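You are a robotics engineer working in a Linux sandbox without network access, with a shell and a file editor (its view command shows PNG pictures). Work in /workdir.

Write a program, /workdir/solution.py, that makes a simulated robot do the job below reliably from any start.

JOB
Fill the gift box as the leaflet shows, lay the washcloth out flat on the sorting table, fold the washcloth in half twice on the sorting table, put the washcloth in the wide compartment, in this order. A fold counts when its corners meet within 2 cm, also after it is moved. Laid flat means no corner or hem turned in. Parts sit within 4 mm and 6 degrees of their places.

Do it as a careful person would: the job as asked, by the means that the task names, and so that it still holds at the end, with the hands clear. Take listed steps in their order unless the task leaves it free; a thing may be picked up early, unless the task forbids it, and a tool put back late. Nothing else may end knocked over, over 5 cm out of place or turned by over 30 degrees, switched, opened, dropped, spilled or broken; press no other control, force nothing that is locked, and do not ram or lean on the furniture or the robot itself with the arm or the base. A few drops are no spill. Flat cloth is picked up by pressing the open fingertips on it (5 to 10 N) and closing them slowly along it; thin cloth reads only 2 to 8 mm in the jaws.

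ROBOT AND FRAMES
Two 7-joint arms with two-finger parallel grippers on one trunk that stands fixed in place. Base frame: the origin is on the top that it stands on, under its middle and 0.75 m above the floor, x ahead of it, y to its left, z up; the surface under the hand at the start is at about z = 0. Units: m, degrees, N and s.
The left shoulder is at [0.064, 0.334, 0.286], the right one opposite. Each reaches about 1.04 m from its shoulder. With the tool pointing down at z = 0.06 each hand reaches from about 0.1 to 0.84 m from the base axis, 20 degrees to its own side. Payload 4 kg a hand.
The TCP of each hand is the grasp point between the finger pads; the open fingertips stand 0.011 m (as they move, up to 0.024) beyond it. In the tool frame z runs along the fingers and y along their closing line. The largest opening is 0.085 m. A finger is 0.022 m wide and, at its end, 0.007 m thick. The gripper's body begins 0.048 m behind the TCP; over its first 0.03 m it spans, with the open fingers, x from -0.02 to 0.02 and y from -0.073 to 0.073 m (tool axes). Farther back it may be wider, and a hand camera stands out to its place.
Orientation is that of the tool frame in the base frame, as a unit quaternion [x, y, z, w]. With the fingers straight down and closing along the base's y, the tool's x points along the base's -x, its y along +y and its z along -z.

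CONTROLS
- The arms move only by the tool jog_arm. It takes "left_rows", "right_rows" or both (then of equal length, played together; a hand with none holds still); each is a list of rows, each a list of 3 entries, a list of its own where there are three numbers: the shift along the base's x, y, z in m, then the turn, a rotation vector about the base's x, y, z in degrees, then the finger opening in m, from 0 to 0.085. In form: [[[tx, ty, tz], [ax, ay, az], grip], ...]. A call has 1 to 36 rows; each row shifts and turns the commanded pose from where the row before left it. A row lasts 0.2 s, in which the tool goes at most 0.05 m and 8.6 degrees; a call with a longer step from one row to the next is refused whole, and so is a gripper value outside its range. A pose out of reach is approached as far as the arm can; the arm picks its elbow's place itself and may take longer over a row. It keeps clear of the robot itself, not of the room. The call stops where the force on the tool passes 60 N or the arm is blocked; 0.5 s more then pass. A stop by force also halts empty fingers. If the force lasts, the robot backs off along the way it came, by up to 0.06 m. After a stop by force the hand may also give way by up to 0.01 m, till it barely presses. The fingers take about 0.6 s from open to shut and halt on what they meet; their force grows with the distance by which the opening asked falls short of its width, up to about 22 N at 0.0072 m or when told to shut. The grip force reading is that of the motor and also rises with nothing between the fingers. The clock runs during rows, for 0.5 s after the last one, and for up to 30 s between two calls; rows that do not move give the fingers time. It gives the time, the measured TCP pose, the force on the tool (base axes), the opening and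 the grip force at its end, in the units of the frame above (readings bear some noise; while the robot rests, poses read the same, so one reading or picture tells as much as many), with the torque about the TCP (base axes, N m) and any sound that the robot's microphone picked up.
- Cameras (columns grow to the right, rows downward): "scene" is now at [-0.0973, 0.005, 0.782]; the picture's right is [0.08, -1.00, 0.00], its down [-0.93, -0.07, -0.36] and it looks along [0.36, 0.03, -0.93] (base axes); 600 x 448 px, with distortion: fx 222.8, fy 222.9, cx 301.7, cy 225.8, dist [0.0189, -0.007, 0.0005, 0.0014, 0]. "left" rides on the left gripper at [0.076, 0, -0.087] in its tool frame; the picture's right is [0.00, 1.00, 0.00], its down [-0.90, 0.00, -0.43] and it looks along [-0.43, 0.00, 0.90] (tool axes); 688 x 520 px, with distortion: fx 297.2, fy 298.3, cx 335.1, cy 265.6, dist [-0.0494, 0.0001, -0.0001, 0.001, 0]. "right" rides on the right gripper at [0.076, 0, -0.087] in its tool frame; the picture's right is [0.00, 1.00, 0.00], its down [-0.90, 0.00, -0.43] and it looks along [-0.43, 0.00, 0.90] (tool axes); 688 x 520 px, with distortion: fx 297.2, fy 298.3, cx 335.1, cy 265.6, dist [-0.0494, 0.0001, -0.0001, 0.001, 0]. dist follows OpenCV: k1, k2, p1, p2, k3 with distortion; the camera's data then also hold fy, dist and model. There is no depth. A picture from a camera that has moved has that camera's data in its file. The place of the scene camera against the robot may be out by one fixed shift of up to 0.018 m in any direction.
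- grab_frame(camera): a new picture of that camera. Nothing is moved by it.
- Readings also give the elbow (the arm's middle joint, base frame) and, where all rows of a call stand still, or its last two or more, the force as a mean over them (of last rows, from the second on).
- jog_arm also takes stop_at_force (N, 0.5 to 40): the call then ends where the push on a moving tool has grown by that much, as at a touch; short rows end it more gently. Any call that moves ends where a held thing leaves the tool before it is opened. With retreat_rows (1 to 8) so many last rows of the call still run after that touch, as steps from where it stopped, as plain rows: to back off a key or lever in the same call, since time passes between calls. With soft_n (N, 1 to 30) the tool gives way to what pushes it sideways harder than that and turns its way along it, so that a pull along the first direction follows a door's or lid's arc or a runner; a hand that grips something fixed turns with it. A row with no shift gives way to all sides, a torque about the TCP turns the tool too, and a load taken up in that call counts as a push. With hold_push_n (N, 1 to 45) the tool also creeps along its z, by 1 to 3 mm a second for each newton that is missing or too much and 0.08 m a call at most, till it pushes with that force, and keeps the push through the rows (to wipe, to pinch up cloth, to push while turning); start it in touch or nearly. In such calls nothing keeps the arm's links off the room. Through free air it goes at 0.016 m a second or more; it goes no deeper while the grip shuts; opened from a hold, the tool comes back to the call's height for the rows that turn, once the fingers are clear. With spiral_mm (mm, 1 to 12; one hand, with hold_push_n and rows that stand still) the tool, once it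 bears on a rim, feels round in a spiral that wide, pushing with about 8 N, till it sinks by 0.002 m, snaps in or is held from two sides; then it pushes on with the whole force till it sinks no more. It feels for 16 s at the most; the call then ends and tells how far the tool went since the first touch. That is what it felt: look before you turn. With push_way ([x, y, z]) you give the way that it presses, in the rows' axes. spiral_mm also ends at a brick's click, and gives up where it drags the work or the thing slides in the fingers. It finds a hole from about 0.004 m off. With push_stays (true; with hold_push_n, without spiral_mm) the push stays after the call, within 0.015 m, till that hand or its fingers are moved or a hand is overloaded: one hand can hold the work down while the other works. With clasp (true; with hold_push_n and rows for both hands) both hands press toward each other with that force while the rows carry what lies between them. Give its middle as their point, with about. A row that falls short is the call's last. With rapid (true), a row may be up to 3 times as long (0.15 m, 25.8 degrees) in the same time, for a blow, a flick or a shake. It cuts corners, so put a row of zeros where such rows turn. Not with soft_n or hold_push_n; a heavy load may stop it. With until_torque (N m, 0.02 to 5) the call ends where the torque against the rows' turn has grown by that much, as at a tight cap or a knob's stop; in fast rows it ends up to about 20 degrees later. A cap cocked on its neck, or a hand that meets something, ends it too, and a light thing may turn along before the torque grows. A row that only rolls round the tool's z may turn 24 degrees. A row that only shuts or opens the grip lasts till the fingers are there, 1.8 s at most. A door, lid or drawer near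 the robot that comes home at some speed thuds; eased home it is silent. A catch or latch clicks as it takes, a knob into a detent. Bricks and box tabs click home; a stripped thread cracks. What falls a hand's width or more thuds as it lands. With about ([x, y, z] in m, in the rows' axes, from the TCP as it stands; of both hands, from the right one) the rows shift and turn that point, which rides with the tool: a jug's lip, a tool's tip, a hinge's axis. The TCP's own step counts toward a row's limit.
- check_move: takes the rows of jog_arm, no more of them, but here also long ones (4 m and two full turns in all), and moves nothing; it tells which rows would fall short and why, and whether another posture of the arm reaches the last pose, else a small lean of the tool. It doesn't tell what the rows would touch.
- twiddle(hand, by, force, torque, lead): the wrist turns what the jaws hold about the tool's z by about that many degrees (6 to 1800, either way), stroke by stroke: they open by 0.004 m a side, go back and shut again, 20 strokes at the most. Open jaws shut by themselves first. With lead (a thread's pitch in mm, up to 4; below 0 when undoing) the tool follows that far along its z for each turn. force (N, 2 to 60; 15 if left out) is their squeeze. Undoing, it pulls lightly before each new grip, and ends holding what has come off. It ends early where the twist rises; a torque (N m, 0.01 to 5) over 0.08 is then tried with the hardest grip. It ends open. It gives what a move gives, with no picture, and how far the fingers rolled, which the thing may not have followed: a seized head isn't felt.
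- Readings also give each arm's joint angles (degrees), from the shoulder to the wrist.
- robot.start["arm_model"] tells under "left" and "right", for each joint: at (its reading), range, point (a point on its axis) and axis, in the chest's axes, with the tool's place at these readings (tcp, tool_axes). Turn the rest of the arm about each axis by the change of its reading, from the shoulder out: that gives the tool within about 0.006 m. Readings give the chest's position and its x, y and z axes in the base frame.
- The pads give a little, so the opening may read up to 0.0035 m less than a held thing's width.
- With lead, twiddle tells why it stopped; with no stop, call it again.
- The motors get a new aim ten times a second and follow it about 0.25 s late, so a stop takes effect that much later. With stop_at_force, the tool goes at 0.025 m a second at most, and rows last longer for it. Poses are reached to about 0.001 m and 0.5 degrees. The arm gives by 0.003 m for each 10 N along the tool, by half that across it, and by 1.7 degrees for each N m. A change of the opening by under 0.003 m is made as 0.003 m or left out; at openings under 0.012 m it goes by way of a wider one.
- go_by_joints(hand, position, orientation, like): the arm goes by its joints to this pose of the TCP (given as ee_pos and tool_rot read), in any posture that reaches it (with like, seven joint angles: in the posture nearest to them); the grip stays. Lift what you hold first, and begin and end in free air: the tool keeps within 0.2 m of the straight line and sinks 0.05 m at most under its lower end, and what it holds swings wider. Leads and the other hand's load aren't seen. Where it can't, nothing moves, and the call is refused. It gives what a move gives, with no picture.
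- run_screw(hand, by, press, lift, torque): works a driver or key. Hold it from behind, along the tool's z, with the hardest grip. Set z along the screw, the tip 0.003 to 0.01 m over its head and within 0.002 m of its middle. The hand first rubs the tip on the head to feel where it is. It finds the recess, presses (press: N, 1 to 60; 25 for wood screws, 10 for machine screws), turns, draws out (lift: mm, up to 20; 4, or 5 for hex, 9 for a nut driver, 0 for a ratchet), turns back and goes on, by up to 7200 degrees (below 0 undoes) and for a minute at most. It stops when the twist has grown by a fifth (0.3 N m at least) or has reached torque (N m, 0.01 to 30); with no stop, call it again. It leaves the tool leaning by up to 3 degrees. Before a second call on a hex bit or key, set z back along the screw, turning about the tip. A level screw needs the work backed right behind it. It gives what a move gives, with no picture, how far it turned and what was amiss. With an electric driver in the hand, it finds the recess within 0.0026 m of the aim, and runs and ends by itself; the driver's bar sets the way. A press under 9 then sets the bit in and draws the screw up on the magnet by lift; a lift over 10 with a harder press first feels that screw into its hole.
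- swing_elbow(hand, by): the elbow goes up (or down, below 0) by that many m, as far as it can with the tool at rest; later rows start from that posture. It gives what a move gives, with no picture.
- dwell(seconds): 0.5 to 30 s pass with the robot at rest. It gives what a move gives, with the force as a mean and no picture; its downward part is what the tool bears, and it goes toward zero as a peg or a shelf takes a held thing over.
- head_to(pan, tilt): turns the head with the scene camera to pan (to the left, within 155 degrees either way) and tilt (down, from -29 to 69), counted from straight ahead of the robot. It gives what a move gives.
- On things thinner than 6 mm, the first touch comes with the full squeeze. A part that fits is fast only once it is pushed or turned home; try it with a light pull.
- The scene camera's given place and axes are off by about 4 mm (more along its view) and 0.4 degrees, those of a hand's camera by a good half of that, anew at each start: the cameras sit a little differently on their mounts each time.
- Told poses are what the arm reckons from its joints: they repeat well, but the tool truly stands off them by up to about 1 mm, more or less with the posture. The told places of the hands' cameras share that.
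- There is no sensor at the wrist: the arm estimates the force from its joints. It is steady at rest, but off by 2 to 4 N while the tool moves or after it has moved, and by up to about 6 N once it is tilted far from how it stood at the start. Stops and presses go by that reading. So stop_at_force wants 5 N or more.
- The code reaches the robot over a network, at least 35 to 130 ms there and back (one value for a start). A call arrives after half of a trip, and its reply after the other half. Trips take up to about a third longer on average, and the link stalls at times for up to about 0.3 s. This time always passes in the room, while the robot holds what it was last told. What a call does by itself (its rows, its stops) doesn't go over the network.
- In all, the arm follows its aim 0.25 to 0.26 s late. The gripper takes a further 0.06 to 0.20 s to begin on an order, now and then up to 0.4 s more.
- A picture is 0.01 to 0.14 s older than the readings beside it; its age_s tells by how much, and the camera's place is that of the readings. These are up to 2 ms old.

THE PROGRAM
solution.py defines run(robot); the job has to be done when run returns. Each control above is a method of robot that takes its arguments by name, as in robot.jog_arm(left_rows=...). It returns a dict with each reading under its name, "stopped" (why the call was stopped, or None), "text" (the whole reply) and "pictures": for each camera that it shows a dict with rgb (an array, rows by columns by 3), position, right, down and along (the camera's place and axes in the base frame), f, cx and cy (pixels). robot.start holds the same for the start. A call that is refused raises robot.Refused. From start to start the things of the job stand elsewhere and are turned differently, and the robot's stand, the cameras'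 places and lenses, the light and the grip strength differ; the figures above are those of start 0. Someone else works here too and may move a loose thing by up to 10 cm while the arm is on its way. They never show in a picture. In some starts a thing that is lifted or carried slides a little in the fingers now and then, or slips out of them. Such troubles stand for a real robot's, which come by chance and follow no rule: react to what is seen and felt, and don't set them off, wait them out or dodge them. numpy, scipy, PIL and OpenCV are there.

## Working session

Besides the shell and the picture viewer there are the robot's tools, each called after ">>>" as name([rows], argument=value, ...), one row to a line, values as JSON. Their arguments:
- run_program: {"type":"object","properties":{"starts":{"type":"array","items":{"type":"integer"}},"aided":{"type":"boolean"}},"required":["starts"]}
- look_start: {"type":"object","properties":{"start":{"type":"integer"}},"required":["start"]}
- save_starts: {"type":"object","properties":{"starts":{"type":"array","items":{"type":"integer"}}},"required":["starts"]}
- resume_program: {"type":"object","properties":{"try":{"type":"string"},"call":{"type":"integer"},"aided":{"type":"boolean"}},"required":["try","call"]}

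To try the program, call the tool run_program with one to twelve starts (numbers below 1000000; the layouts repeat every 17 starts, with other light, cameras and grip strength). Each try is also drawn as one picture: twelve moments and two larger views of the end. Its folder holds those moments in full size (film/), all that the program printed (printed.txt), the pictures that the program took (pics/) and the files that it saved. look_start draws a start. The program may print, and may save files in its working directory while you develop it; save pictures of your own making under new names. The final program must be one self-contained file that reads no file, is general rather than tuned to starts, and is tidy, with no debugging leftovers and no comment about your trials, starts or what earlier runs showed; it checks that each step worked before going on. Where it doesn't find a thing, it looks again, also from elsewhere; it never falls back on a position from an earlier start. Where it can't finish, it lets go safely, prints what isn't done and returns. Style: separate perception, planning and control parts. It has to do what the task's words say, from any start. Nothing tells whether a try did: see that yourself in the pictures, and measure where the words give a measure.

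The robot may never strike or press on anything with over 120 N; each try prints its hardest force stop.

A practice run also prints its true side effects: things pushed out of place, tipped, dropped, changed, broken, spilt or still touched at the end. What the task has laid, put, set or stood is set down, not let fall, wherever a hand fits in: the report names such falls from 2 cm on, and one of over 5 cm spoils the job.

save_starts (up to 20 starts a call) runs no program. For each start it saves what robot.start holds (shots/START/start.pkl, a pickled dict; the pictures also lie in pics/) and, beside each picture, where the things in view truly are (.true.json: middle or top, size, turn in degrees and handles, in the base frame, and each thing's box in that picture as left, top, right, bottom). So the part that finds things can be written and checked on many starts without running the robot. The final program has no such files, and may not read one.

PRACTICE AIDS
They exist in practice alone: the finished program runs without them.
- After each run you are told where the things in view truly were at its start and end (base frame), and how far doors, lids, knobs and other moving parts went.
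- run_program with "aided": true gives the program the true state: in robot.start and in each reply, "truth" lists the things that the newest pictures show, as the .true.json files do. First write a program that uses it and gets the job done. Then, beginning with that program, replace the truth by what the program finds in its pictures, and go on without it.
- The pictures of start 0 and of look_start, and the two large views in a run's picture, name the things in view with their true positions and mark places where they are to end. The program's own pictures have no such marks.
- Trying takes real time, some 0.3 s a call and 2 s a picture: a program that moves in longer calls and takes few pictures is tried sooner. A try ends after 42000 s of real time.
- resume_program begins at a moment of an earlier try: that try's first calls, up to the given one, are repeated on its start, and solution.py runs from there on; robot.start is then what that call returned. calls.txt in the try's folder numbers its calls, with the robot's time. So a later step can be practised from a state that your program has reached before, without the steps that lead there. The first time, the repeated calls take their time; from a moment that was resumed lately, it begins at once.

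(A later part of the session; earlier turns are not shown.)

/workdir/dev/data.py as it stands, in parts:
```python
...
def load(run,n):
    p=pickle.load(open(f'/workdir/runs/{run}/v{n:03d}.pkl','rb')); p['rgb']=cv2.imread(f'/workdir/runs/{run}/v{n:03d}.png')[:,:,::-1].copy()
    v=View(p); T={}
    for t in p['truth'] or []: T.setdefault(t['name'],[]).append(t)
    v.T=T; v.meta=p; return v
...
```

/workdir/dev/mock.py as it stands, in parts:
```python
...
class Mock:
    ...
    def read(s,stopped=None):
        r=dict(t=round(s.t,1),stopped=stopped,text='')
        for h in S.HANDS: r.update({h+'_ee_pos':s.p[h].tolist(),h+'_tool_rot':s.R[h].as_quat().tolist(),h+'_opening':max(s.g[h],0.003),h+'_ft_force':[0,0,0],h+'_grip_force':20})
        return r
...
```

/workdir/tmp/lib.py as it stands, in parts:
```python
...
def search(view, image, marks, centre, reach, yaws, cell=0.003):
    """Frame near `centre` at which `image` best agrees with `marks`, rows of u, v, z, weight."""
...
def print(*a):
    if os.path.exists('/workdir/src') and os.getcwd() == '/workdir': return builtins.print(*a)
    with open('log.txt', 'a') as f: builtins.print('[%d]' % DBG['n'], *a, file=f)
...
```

```bash
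cd /workdir && cat src/h_cloth_seen.py; sed -n 1,158p src/b_geometry.py | grep -n "def \|class " 
```

```text
# ======================================================================================
# Perception: the washcloth
# ======================================================================================

PINK = 0.26
END_FROM_FOLD = 0.066
# Heights at which the rim of the folded cloth shows.
ONE_FOLD, TWO_FOLDS = 0.011, 0.02
# From the hems to the outside of either fold, where the corners meet.
PAD_SIDE = 0.131


@dataclass
class Corner:
    """A convex corner of the cloth's outline."""
    point: np.ndarray
    inward: float
    angle: float
    blunt: float
    index: int

    @property
    def flaw(self):
        """0 for a crisp right angle, 1 and more for what is unlike the corner of a hem."""
        return max(abs(self.angle - 88) / 20, self.blunt / 0.006)


class Outline:
    """The cloth's rim on the table: evenly spaced points, anticlockwise."""

    SPACING = 0.002

    def __init__(self, points, seen):
        lengths = np.r_[0, np.cumsum(np.linalg.norm(np.diff(points, axis=0), axis=1))]
        along = np.arange(0, lengths[-1], self.SPACING)
        self.points = np.column_stack([np.interp(along, lengths, points[:, k]) for k in range(3)])
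        self.seen = np.interp(along, lengths, seen.astype(float)) > 0.99
        moments = cv2.moments(self.points[:, :2].astype(np.float32) * 1000)
        self.area = moments["m00"] / 1e6
        self.centre = np.array([moments["m10"], moments["m01"], 0]) / moments["m00"] / 1000

    @property
    def whole(self):
        return self.seen.mean() > 0.97

    def stretch(self, index, start, end):
        """Indices of the points from `start` to `end` metres along the rim from `index`."""
        steps = np.arange(round(start / self.SPACING), round(end / self.SPACING) + 1)
        return (index + steps) % len(self.points)

    def line(self, index, start, end):
        """Middle and direction of the rim over a stretch."""
        points = self.points[self.stretch(index, start, end)]
        way = np.linalg.svd(points - points.mean(0))[2][0]
        return points.mean(0), way * np.sign(way @ (points[-1] - points[0]))

    def along(self, corner, length):
        """The point on the rim that is `length` metres, anticlockwise, from a corner."""
        middle, way = self.line(corner.index, length - 0.025, length + 0.025)
        return middle + way * (length - (middle - corner.point) @ way)

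    @cached_property
    def corners(self):
        reach = round(0.016 / self.SPACING)
        back = self.points - np.roll(self.points, reach, 0)
        ahead = np.roll(self.points, -reach, 0) - self.points
        turn = np.degrees(np.arctan2(np.cross(back, ahead)[:, 2], (back * ahead).sum(1)))
        peaks = (turn > 35) & (turn == ndimage.maximum_filter1d(turn, 2 * reach + 1, mode="wrap"))
        found = []
        for index in np.flatnonzero(peaks):
            if not self.seen[self.stretch(index, -0.012, 0.012)].all():
                continue
            (a, into), (b, out) = self.line(index, -0.03, -0.005), self.line(index, 0.005, 0.03)
            angle = 180 - wrap(bearing(out) - bearing(into)) % 360
            if not 15 < angle < 150:
                continue
            apex = crossing(a, into, b, out)
            inward = out - into
            near = self.points[self.stretch(index, -0.012, 0.012)]
            blunt = max(0.0, ((near - apex) @ unit(bearing(inward))).min())
            point = apex + unit(bearing(inward)) * max(0.0, blunt - 0.0015)
            found.append(Corner(point, bearing(inward), angle, blunt, int(index)))
        return found

    def corner_near(self, point, within, flaw=math.inf):
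        near = [corner for corner in self.corners
                if span(corner.point, point) < within and corner.flaw < flaw]
        return min(near, key=lambda corner: span(corner.point, point), default=None)

    def rectangle(self):
        """Frame and sides of the tightest rectangle around the rim."""
        centre, sides, yaw = cv2.minAreaRect(self.points[:, :2].astype(np.float32) * 1000)
        return Frame(at_height(centre, 0) / 1000, yaw), np.array(sides) / 1000


def find_cloth(view, room, z=0.004):
    """Outline of the largest pink patch that is not among the jars, or None."""
    free = view.past_fingers & (cv2.blur(view.rgb.max(2), (3, 3)) > 0.22 * np.median(view.rgb))
    pink = (view.magenta > PINK) & (view.log_rgb[..., 0] > view.log_rgb[..., 2] - 0.05)
    mask = cv2.morphologyEx((pink & free).astype(np.uint8), cv2.MORPH_OPEN, np.ones((2, 2)))
    mask = np.roll(mask, (-1, -1), (0, 1)) | mask & pink
    open_view = cv2.erode(free.astype(np.uint8), np.ones((7, 7)), borderValue=0)
    best = None
    for contour in cv2.findContours(mask, cv2.RETR_EXTERNAL, cv2.CHAIN_APPROX_NONE)[0]:
        pixels = contour[::-1 if cv2.contourArea(contour, True) > 0 else 1, 0]
        if cv2.contourArea(contour) < 150 or (view.rays(pixels)[:, 2] > -0.2).any():
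            continue
        smooth = ndimage.gaussian_filter1d(pixels.astype(float), 1.0, axis=0, mode="wrap")
        outline = Outline(view.on_level(smooth, z), open_view[pixels[:, 1], pixels[:, 0]] > 0)
        if (outline.area > 0.0012 and not room.among_jars(outline.centre)
                and (best is None or outline.area > best.area)):
            best = outline
    return best


def flat_corners(outline):
    """The four corners, anticlockwise, if the outline is that of the whole cloth lying flat."""
    corners = sorted((corner for corner in outline.corners if corner.flaw < 1.3),
                     key=lambda corner: -span(corner.point, outline.centre))[:4]
    corners.sort(key=lambda corner: corner.index)
    if len(corners) < 4 or outline.area < 0.93 * CLOTH_SIDE ** 2:
        return None
    sides = [span(a.point, b.point) for a, b in zip(corners, corners[1:] + corners[:1])]
    return corners if min(sides) > CLOTH_SIDE - 0.018 else None


def cloth_frame(outline, near_yaw):
    """Frame and sides of the rectangle around the cloth, with its u near `near_yaw`."""
    frame, sides = outline.rectangle()
    yaw = near_yaw + wrap(frame.yaw - near_yaw, 90)
    return Frame(frame.origin, yaw), sides if abs(wrap(yaw - frame.yaw, 180)) < 45 else sides[::-1]


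def far_end(outline, near_yaw):
    """Frame of a cloth folded once, and the middle of its end that faces the box.

    Both are measured from the fold, whose corners are crisp even where the layers are not flush.
    """
    frame, sides = cloth_frame(outline, near_yaw)
    corners = [outline.corner_near(frame.to_base([*(sides * [side, 1] / 2), 0]), 0.03) for side in (-1, 1)]
    if None in corners:
        raise Failed("the folded cloth has no square corners")
    return (Frame(frame.origin, bearing(corners[1].point - corners[0].point)),
            outline.along(corners[1], -END_FROM_FOLD))


def corner_stack(outline, box):
    """Where the four corners of the pad lie in the box: away from the divider, toward the robot."""
    local = box.to_local(outline.points)[:, :2] * (1, -1)
    near = np.linalg.norm(local - local[local.sum(1).argmin()], axis=1) < 0.035
    return (local[near].min(0) + (0.009, 0.005)) * (1, -1)


def pad_border(view, frame):
    """How far along the u of `frame` the pad reaches, and how far its top layer does."""
    grid = Grid(frame, (-0.032, 0.022), (-0.01, 0.01), 0.0005)
    points = grid.points(0.0)
    beyond = view.sample(view.magenta, points) < PINK
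    light = view.sample(view.log_rgb[..., 0], points)
    shaded = np.maximum.accumulate(ndimage.maximum_filter1d(light, 11, axis=1), axis=1) - light > 0.3
    DBG["border"] = light #DBG
    return [np.median(np.where(past.any(1), grid.u[past.argmax(1)], grid.u[-1]))
            for past in (beyond, beyond | shaded)]


def corner_gap(views, pad, sides):
    """How far the pad's four corners lie apart, by views from above them and above each fold's end.

    The u of `pad` runs from the corners to the second fold, its v to the first. Layers that
    meet in a fold share the cloth's side, so the folds tell where the hidden corners are.
    """
    u, v = sides
    layers, top = (-reach for reach in pad_border(views[0], pad.moved((0, 0.024, 0), 180)))
    flank = -pad_border(views[0], pad.moved((0.028, 0, 0), -90))[0]
    second = u + pad_border(views[1], pad.moved((u, 0.03, 0)))[0]
    first = v + pad_border(views[2], pad.moved((0.035, v, 0), 90))[0]
    bottom = 2 * (second - PAD_SIDE) - top
    DBG["gap"] = np.array([layers, top, bottom, second, flank, first]) #DBG
    return math.hypot(max(top, bottom) - min(layers, bottom), 1.2 * max(0.0, first - flank - PAD_SIDE))


def free_hems(outline):
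    """Pairs of crisp corners, in anticlockwise order, with a whole straight hem between them."""
    crisp = [corner for corner in outline.corners if corner.flaw < 1]
    pairs = []
    for a, b in zip(crisp, crisp[1:] + crisp[:1]):
        length = span(a.point, b.point)
        along_rim = (b.index - a.index) % len(outline.points) * outline.SPACING
        if abs(length - CLOTH_SIDE) < 0.025 and along_rim < 1.12 * length:
            pairs.append((a, b))
    return pairs


8:def unit(angle):
13:def bearing(vector):
17:def wrap(angle, period=360.0):
21:def at_height(point, z):
25:def span(a, b):
30:def crossing(a, along_a, b, along_b):
36:class Frame:
46:    def tilt(self):
50:    def axes(self):
56:    def moved(self, shift, turn=0.0, pitch=0.0, roll=0.0):
61:    def carried(self, old, new):
65:    def at(self, u, v, z=0.0):
68:    def to_base(self, points):
71:    def to_local(self, points):
75:def finger_length(opening):
81:class Pose:
93:    def rot(self):
99:    def tip(self):
103:    def from_tip(cls, tip, yaw, lean=(0.0, 0.0, 0.0), grip=0.0):
108:    def from_rotation(cls, p, rot, near_yaw, grip):
114:    def shifted(self, by):
117:    def raised(self, by):
120:    def opened(self, grip):
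123:    def blend(self, other, share):
124:        def mix(a, b):
130:def turn_between(a, b):
134:def wrist_of(pose):
138:def highest_elbow(hand, pose):
148:def wrist_bearing(hand, pose):
153:def wound(hand, pose):
```

```bash
cd /workdir && python3 - <<'E'
import glob,re
for f in sorted(glob.glob('runs/*/log.txt')):
    r=int(f.split('/')[1][:3])
    if r<90: continue
    L=open(f).read().split('\n')
    part=None
    for i,l in enumerate(L):
        m=re.search(r'grasp (\w+ \w+) Grasp\(along=([-\d.]+).*lean=([-\d]+)',l)
        if m: part=m.groups()
        if 'above' in l: ab=l
        m=re.search(r'seat (0\.\d+)',l)
        if m and part and 'strip' in part[0] and float(m.group(1))>0.005:
            print(f.split('/')[1],part,re.sub(r'\s+',' ',ab)[:50],'|',re.sub(r'\s+',' ',l))
E
sed -n 36,72p src/b_geometry.py; cat tmp/head.py; cat tmp/r33.py
```

```text
096_start137 ('long strip', '0.0', '0') [11] above [1.6, 0.4, 0.2] y-0.2 t0/0.2@103 op 0.0 | [11] seat 0.0349 0 0 [-0.4 0. 0.8] True
096_start137 ('long strip', '0.0', '0') [11] above [1.6, 0.4, 0.2] y-0.2 t0/0.2@103 op 0.0 | [11] seat 0.0282 0 0 [-1.2 1.2 -0.1] True
096_start137 ('long strip', '0.0', '0') [11] above [1.6, 0.4, 0.2] y-0.2 t0/0.2@103 op 0.0 | [11] seat 0.0248 0 0.001 [-0.1 1.4 -2.2] True
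096_start137 ('long strip', '0.0', '0') [11] above [1.6, 0.4, 0.2] y-0.2 t0/0.2@103 op 0.0 | [11] seat 0.0228 0 -0.001 [-0.5 0.7 -0.8] True
096_start137 ('long strip', '0.0', '0') [11] above [1.6, 0.4, 0.2] y-0.2 t0/0.2@103 op 0.0 | [11] seat 0.0238 0.001 0 [ 0.6 -1.3 0.2] True
096_start137 ('long strip', '0.0', '0') [11] above [1.6, 0.4, 0.2] y-0.2 t0/0.2@103 op 0.0 | [11] seat 0.0251 -0.001 0 [-1.5 0.6 -0.3] True
096_start137 ('long strip', '0.0', '0') [11] above [1.6, 0.4, 0.2] y-0.2 t0/0.2@103 op 0.0 | [11] seat 0.0262 0 0.002 [1.7 2.5 0.7] True
096_start137 ('long strip', '0.0', '0') [11] above [1.6, 0.4, 0.2] y-0.2 t0/0.2@103 op 0.0 | [11] seat 0.0179 0 -0.002 [-0.5 0.9 0.2] True
096_start140 ('short strip', '0.02', '-28') [16] above [-0.2, 0.3, -0.7] y-0.2 t0/0.3@26 op 0. | [16] seat 0.0169 0 0 [-0.1 -0.2 0.1] True
096_start146 ('short strip', '0.026', '-4') [47] above [0.4, 0.5, 0.7] y-0.3 t0/0.2@-57 op 0.0 | [47] seat 0.0191 0 0 [-2.1 -0.6 2.8] True
096_start146 ('short strip', '0.026', '-4') [47] above [0.4, 0.5, 0.7] y-0.3 t0/0.2@-57 op 0.0 | [47] seat 0.0190 0 0 [-1.7 -1.2 2.2] True
096_start146 ('short strip', '0.026', '-4') [47] above [0.4, 0.5, 0.7] y-0.3 t0/0.2@-57 op 0.0 | [47] seat 0.0191 0 0.001 [-1.3 -0.8 3.6] True
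096_start146 ('short strip', '0.026', '-4') [47] above [0.4, 0.5, 0.7] y-0.3 t0/0.2@-57 op 0.0 | [47] seat 0.0188 0 -0.001 [-1.1 -1.2 3. ] True
096_start146 ('short strip', '0.026', '-4') [47] above [0.4, 0.5, 0.7] y-0.3 t0/0.2@-57 op 0.0 | [47] seat 0.0193 0.001 0 [-0.8 -2.5 1.9] True
096_start146 ('short strip', '0.026', '-4') [47] above [0.4, 0.5, 0.7] y-0.3 t0/0.2@-57 op 0.0 | [47] seat 0.0192 -0.001 0 [-0.9 -0.5 3.1] True
096_start146 ('short strip', '0.026', '-4') [47] above [0.4, 0.5, 0.7] y-0.3 t0/0.2@-57 op 0.0 | [47] seat 0.0189 0 0.002 [-1.3 -1.5 3.7] True
113_start155 ('short strip', '-0.026', '0') [19] above [0.9, -0.6, -0.3] y-0.4 t0/0.2@196 op 0 | [19] seat 0.0166 0 0 [2.1 1.9 0.5] True
113_start156 ('long strip', '0.0', '8') [11] above [0.4, 0.5, -0.1] y-0.3 t0/0.0@79 op 0.0 | [11] seat 0.0285 0 0 [-0.3 -1.6 -0.3] True
113_start156 ('long strip', '0.0', '8') [11] above [0.4, 0.5, -0.1] y-0.3 t0/0.0@79 op 0.0 | [11] seat 0.0287 0 0 [-0.7 -1.3 0.1] True
118_start170 ('short strip', '0.026', '-4') [18] above [-0.7, 0.2, -2.9] y-0.2 t4/0.3@-129 op  | [18] seat 0.0232 0 0 [ 0.1 0.6 -0.4] True
118_start170 ('short strip', '0.026', '-4') [18] above [-0.7, 0.2, -2.9] y-0.2 t4/0.3@-129 op  | [18] seat 0.0221 0 0 [-0.1 0.5 0.7] True
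118_start170 ('short strip', '0.026', '-4') [18] above [-0.7, 0.2, -2.9] y-0.2 t4/0.3@-129 op  | [18] seat 0.0239 0 0.001 [-0.4 -0.2 0.4] True
118_start170 ('short strip', '0.026', '-4') [18] above [-0.7, 0.2, -2.9] y-0.2 t4/0.3@-129 op  | [18] seat 0.0220 0 -0.001 [-0.2 0.6 0.3] True
118_start170 ('short strip', '0.026', '-4') [18] above [-0.7, 0.2, -2.9] y-0.2 t4/0.3@-129 op  | [18] seat 0.0217 0.001 0 [-0.4 0.4 -0.2] True
118_start170 ('short strip', '0.026', '-4') [18] above [-0.7, 0.2, -2.9] y-0.2 t4/0.3@-129 op  | [18] seat 0.0209 -0.001 0 [0.5 1.3 2.3] True
118_start170 ('short strip', '0.026', '-4') [18] above [-0.7, 0.2, -2.9] y-0.2 t4/0.3@-129 op  | [18] seat 0.0195 0 0.002 [-0.1 0.1 -1. ] True
118_start170 ('short strip', '0.026', '-4') [18] above [-0.7, 0.2, -2.9] y-0.2 t4/0.3@-129 op  | [18] seat 0.0172 0 -0.002 [-0.6 0.9 0. ] True
118_start172 ('short strip', '-0.026', '0') [19] above [0.3, -0.2, -0.1] y0.2 t0/0.0@0 op 0.00 | [19] seat 0.0169 0 0 [1.3 0.9 1.4] True
125_start178 ('short strip', '0.026', '-4') [15] above [-1.0, 0.4, 0.5] y0.1 t0/0.2@26 op 0.00 | [15] seat 0.0168 0 0 [ 1. -0.8 1.3] True
125_start182 ('short strip', '0.026', '-4') [15] above [-1.0, 0.3, 0.3] y-0.4 t0/0.3@75 op 0.0 | [15] seat 0.0162 0 0 [-0.2 -1.1 -1.5] True
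125_start182 ('short strip', '-0.026', '0') [19] above [-0.1, 1.0, -0.0] y-0.2 t1/0.3@131 op 0 | [19] seat 0.0317 0 0 [-2.5 -1.8 3.4] True
125_start182 ('short strip', '-0.026', '0') [19] above [-0.1, 1.0, -0.0] y-0.2 t1/0.3@131 op 0 | [19] seat 0.0224 0 0 [-1.2 0.4 1. ] True
125_start183 ('short strip', '-0.026', '0') [19] above [0.1, 0.4, 0.2] y0.1 t0/0.1@170 op 0.00 | [19] seat 0.0167 0 0 [ 0. -0.3 2.5] True
136_start190 ('short strip', '0.02', '-28') [15] above [1.1, -0.7, -2.5] y-0.0 t4/0.3@3 op 0.0 | [15] seat 0.0424 0 0 [2.7 0.1 1.4] True
136_start190 ('short strip', '0.02', '-28') [15] above [1.1, -0.7, -2.5] y-0.0 t4/0.3@3 op 0.0 | [15] seat 0.0422 0 0 [ 3.6 -0.1 1.3] True
class Frame:
    """A frame with u along its yaw, v to the left of that and z up.

    `lean` is a level vector: the way its z leans, as long as the angle.
    """
    origin: np.ndarray
    yaw: float
    lean: np.ndarray = (0.0, 0.0, 0.0)

    @property
    def tilt(self):
        return math.hypot(*self.lean)

    @property
    def axes(self):
        level = np.array([unit(self.yaw), unit(self.yaw + 90), UP])
        if not self.tilt:
            return level
        return Rotation.from_rotvec(np.cross(UP, self.lean), degrees=True).apply(level)

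    def moved(self, shift, turn=0.0, pitch=0.0, roll=0.0):
        """Shifted along its own axes, turned, and leant toward its u and its v."""
        return Frame(self.to_base(shift), self.yaw + turn,
                     self.lean + pitch * unit(self.yaw) + roll * unit(self.yaw + 90))

    def carried(self, old, new):
        """Where this frame gets to when what it stands on goes from `old` to `new`."""
        return Frame(new.to_base(old.to_local(self.origin)), self.yaw + new.yaw - old.yaw, self.lean)

    def at(self, u, v, z=0.0):
        return self.to_base(np.array([u, v, z]))

    def to_base(self, points):
        return self.origin + np.asarray(points) @ self.axes

    def to_local(self, points):
        return (np.asarray(points) - self.origin) @ self.axes.T


def setup113(robot):
    arms, room = Arms(robot), Room()
    arms.mount["left"] = np.array([1.23e-03, 6.4e-04, 4.4e-05, -2.57e-03, -3.73e-03, 9.99e-03])
    arms.mount["right"] = np.array([0.00389, -0.00154, -0.00395, -0.00251, -0.00958, 0.01088])
    room.box = Frame(np.array([0.327, -0.419, 0]), -45)
    room.leaflet = Frame(np.array([0.394, -0.023, 0]) - unit(49) * 0.0965, -41)
    w = ClothWork(arms, room); w.make_room()
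    return arms, room, w

def stereo(w, target, yaw):
    base = plan_view(w.room, "left", target, 0.17, [yaw])
    for shift in ((0, 0), (0.035, 0), (-0.035, 0), (0, 0.03)):
        w.look_from("left", base.shifted(P(*shift)))
    print("stereo", ab(target), fold_report())


def variant(V):
    n = int(open('/workdir/tmp/count').read()); open('/workdir/tmp/count', 'w').write(str(n + 1)); print(V[n]); return V[n]



def setup_from(robot, run, upto=10 ** 6):
    import glob
    arms, room, T = Arms(robot), Room(), {}
    for f in sorted(glob.glob('/workdir/runs/%s/v*.pkl' % run))[:upto]:
        p = pickle.load(open(f, 'rb'))
        arms.mount[p['camera']], arms.cast[p['camera']] = p['mount'], p['cast']
        for t in p['truth'] or []: T[t['name']] = t
    L, B = T['gift leaflet'], T['gift box']
    room.leaflet = Frame(at_height(L['centre'], 0) - unit(L['yaw'] + 90) * 0.0965, L['yaw'])
    room.box = Frame(at_height(B['centre'], 0), B['yaw'])
    w = ClothWork(arms, room)
    w.lane, w.spread = plan_lane(room), plan_spread(room); w.strip = plan_strip(room, w.spread)
    return arms, room, w

def order_by_height():
    C = true_corners(); b, t = int(C[:, 2].argmin()), int(C[:, 2].argmax())
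    if (t - b) % 4 == 1: DBG['order'] = [b, (b - 1) % 4, (b + 2) % 4, t]
    elif (t - b) % 4 == 3: DBG['order'] = [b, (b + 1) % 4, (b + 2) % 4, t]
    else: print("order?", C.tolist())

def run(robot):
    run, upto = variant(eval(open('/workdir/tmp/jobs').read()))
    arms, room, _ = setup_from(robot, run, upto)
    w = BoxWork(arms, room)
    parts = plan_parts([["pink", "yellow", "green"], ["purple", "orange", "blue"]])
    for p in parts: room.note_packed(p); w.packed.add(p.colour)
    try:
        print(all(w.correct(parts) for _ in range(8)))
    except Exception:
        import traceback; print('CRASH', traceback.format_exc()[-600:])
```

```bash
cd /workdir && sed -n 1,70p src/y_debug.py && python3 - <<'E'
import pickle,numpy as np
ab=lambda p:np.round(np.array([0.70711*(p[0]-p[1]),0.70711*(p[0]+p[1]),p[2]])*1e3,1)
for n in (5,11,12,15,16,17,20):
    p=pickle.load(open('runs/136_start190/v%03d.pkl'%n,'rb'))
    print(n,[k for k in p.keys()] if n==5 else '')
    for t in p['truth']:
        if 'strip' in t['name'] or 'box' in t['name'] or 'board' in t['name']:
            print('   ',t['name'],ab(t['centre']),t['yaw'],t.get('tilt'),{k:v for k,v in t.items() if k not in('name','centre','yaw','tilt','box','size')} if n==15 else '')
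h=pickle.load(open('runs/136_start190/h015.pkl','rb'));print(h,ab(h[3]))
E
```

```text
import pickle, os
DBG = dict(n=0, truth={}, verbose=False)
S2 = math.sqrt(.5)
import builtins
def print(*a):
    if os.path.exists('/workdir/src') and os.getcwd() == '/workdir': return builtins.print(*a)
    with open('log.txt', 'a') as f: builtins.print('[%d]' % DBG['n'], *a, file=f)
def ab(p): return np.round([S2 * (p[0] - p[1]), S2 * (p[0] + p[1]), p[2]], 3).tolist()
def P(a, b, z=0.0): return np.array([S2 * (a + b), S2 * (b - a), z])
def note_truth(reading):
    seen = {}
    for t in reading.get('truth') or []: seen.setdefault(t['name'], []).append(t)
    DBG['truth'].update(seen)
def log_picture(arms, camera, reply):
    DBG['n'] += 1; note_truth(reply); DBG['pic'] = reply['pictures'][camera]
    p = dict(reply['pictures'][camera]); rgb = p.pop('rgb')
    cv2.imwrite('v%03d.png' % DBG['n'], rgb[:, :, ::-1])
    pickle.dump(dict(p, truth=reply.get('truth'), camera=camera, mount=arms.mount[camera], cast=arms.cast[camera], t=arms.reading['t']), open('v%03d.pkl' % DBG['n'], 'wb'))
def log_jog(arms, steps, trouble):
    if DBG['verbose'] or (trouble and 'force on' not in trouble and 'grown' not in trouble):
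        for h in steps:
            q = arms.pose(h)
            print('   jog', h, 't', arms.reading['t'], ab(q.p), 'goal', ab(steps[h][-1].p), 'yaw %.0f/%.0f' % (q.yaw, steps[h][-1].yaw), 'F', arms.force(h), 'op', arms.opening(h), (trouble or '')[:110])
        if trouble and 'short' in trouble: print('    ', [l[:250] for l in arms.reading['text'].split('\n') if 'reach' in l])
def true_corners():
    t = DBG['truth'].get('washcloth')
    return np.array(t[0]['own_corners']) if t else None
def true_gap(p):
    C = true_corners()
    if C is None: return ''
    d = np.linalg.norm((C - p)[:, :2], axis=1); return 'c%d:%.0fmm' % (d.argmin(), d.min() * 1000)
def true_cloth():
    t = DBG['truth'].get('washcloth')
    return ('open %.2f top %.3f' % (t[0]['lies_open'], t[0]['top_z']), [ab(c) for c in t[0]['own_corners']]) if t else ''
def fold_report():
    t = DBG['truth']['washcloth'][0]; C = np.array([ab(c) for c in t['own_corners']])
    D = np.linalg.norm(C[:, None] - C[None], axis=2); H = np.linalg.norm((C[:, None] - C[None])[..., :2], axis=2); near = D < 0.1
    return 'gap3d %.3f xy %.3f top %.3f' % (D[near].max(), H[near].max(), t['top_z']), C.tolist()
def gaps():
    r, C = fold_report(); C = np.array(C); C = C[np.argsort(C[:, 2])]
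    if np.ptp(C[:, 0]) > 0.15 and (C[:, 0] < C[:, 0].mean()).sum() == 2:
        W, E = C[C[:, 0] < C[:, 0].mean()], C[C[:, 0] > C[:, 0].mean()]
        return r + ' W %s E %s' % tuple((np.r_[X[1, :2] - X[0, :2], X[1, 2]] * 1000).round().astype(int).tolist() for X in (W, E))
    C = np.array(fold_report()[1]); k = DBG.get('order') or [0, 1, 2, 3]
    return r + ' ' + str(((C[k] - [*C[k[0], :2], 0]) * 1000).round().astype(int).tolist())
def note_order(cloth):
    L = cloth.to_local(true_corners()); DBG['order'] = [int(np.argmax(L[:, :2] @ d)) for d in ((-1, -1), (-1, 1), (1, 1), (1, -1))]
def log_outline(arms, hand, outline):
    v = View(DBG['pic']); im = cv2.convertScaleAbs(v.rgb[:, :, ::-1].copy(), alpha=1.3)
    if outline is not None:
        for c in outline.corners:
            q = tuple(v.project(c.point).astype(int).tolist()); cv2.circle(im, q, 6, (0, 255, 255), 1); cv2.putText(im, '%.0f' % c.angle, (q[0] + 6, q[1]), 0, 0.45, (0, 255, 255), 1)
    if true_corners() is not None:
        for c in true_corners(): cv2.circle(im, tuple(v.project(c).astype(int).tolist()), 2, (0, 255, 0), -1)
    cv2.imwrite('o%03d.jpg' % DBG['n'], im)
def true_leaflet(room):
    L = DBG['truth']['gift leaflet'][0]; room.leaflet = Frame(at_height(L['centre'], 0) - unit(L['yaw'] + 90) * 0.0965, L['yaw'])
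def true_room(robot):
    room = Room(); note_truth(robot.start); T = DBG['truth']
    if 'gift box' not in T: T['gift box'] = [dict(centre=[0.327, -0.419, 0], yaw=-45)]
    L = T['gift leaflet'][0]; room.leaflet = Frame(at_height(L['centre'], 0) - unit(L['yaw'] + 90) * 0.0965, L['yaw'])
    B = T['gift box'][0]; room.box = Frame(at_height(B['centre'], 0), B['yaw'])
    return room


def true_part(part, frame):
    ts = DBG['truth'].get(part.name)
    if not ts: return ''
    c = frame.at(0, 0, -part.height / 2); t = min(ts, key=lambda t: math.dist(t['centre'], c)); d = (np.array(t['centre']) - c) * 1e3
    return '%s y%.1f t%s/%.1f@%.0f' % (np.round([S2 * (d[0] - d[1]), S2 * (d[0] + d[1]), d[2]], 1).tolist(), 0 if part.colour else wrap(t['yaw'] - frame.yaw, 180), t.get('tilt'), frame.tilt, bearing(frame.lean) + 45)
5 ['position', 'right', 'down', 'along', 'f', 'cx', 'cy', 'fy', 'dist', 'model', 'age_s', 'truth', 'camera', 'mount', 'cast', 't']
    long strip [690.1   9.9  28. ] -45.0 0 
    short strip [690.1 -90.5  28. ] -45.0 0 
    short strip [690.1 -39.6  28. ] -45.0 0 
    gift box [ 478.  -114.6   31. ] -45.0 0 
    gift board [ 590.4 -115.3   10. ] -45.0 0 
11 
    long strip [ 478.7 -201.5  114. ] -45.0 0 
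    short strip [690.1 -90.5  28. ] -45.0 0 
    short strip [690.1 -39.6  28. ] -45.0 0 
    gift box [ 478.  -114.6   31. ] -45.0 0 
    gift board [ 590.4 -115.3   10. ] -45.0 0 
12 
    long strip [ 477.3 -202.9   30. ] -45.0 0 
    short strip [690.1 -90.5  28. ] -45.0 0 
    short strip [690.1 -39.6  28. ] -45.0 0 
    gift box [ 477.3 -115.3   31. ] -45.0 0 
    gift board [ 590.4 -115.3   10. ] -45.0 0 
15 
    long strip [ 477.3 -202.9   30. ] -45.0 0 {'foot_top_z': [0.01, 0.05]}
    short strip [ 448.3 -203.6  112. ] 45.0 4 {'foot_top_z': [0.089, 0.135]}
    short strip [690.1 -39.6  28. ] -45.0 0 {'foot_top_z': [0.008, 0.048]}
    gift box [ 477.3 -115.3   31. ] -45.0 0 {'foot_top_z': [0.006, 0.056]}
    gift board [ 590.4 -115.3   10. ] -45.0 0 {'foot_top_z': [0.0, 0.02]}
16 
    long strip [ 474.5 -183.1   35. ] -46.0 3 
    short strip [666.8 -89.8  59. ] -45.0 53 
    short strip [691.6 -38.2  28. ] -45.0 0 
    gift board [ 591.1 -113.1   10. ] -45.0 0 
    gift box [476.6 -96.2  38. ] -46.0 3 
17 
    long strip [ 474.5 -183.1   35. ] -46.0 3 
    short strip [627.9 -89.1  27. ] -43.0 2 
    short strip [691.6 -38.2  28. ] -45.0 0 
    gift board [ 591.1 -113.1   10. ] -45.0 0 
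    gift box [476.6 -96.2  38. ] -46.0 3 
20 
    long strip [ 474.5 -183.1   35. ] -46.0 3 
    short strip [627.9 -89.1  27. ] -43.0 2 
    short strip [ 448.3 -202.2  115. ] -135.0 0 
    gift box [476.6 -96.2  38. ] -46.0 3 
    gift board [ 591.1 -113.1   10. ] -45.0 0 
('short strip', 0.102, '', array([ 0.17276313, -0.45975671,  0.13449232]), -134.98892536881755, array([ 0.21031347, -0.19150645,  0.        ]), np.float64(0.020264536006021037)) [ 447.3 -202.9  134.5]
```

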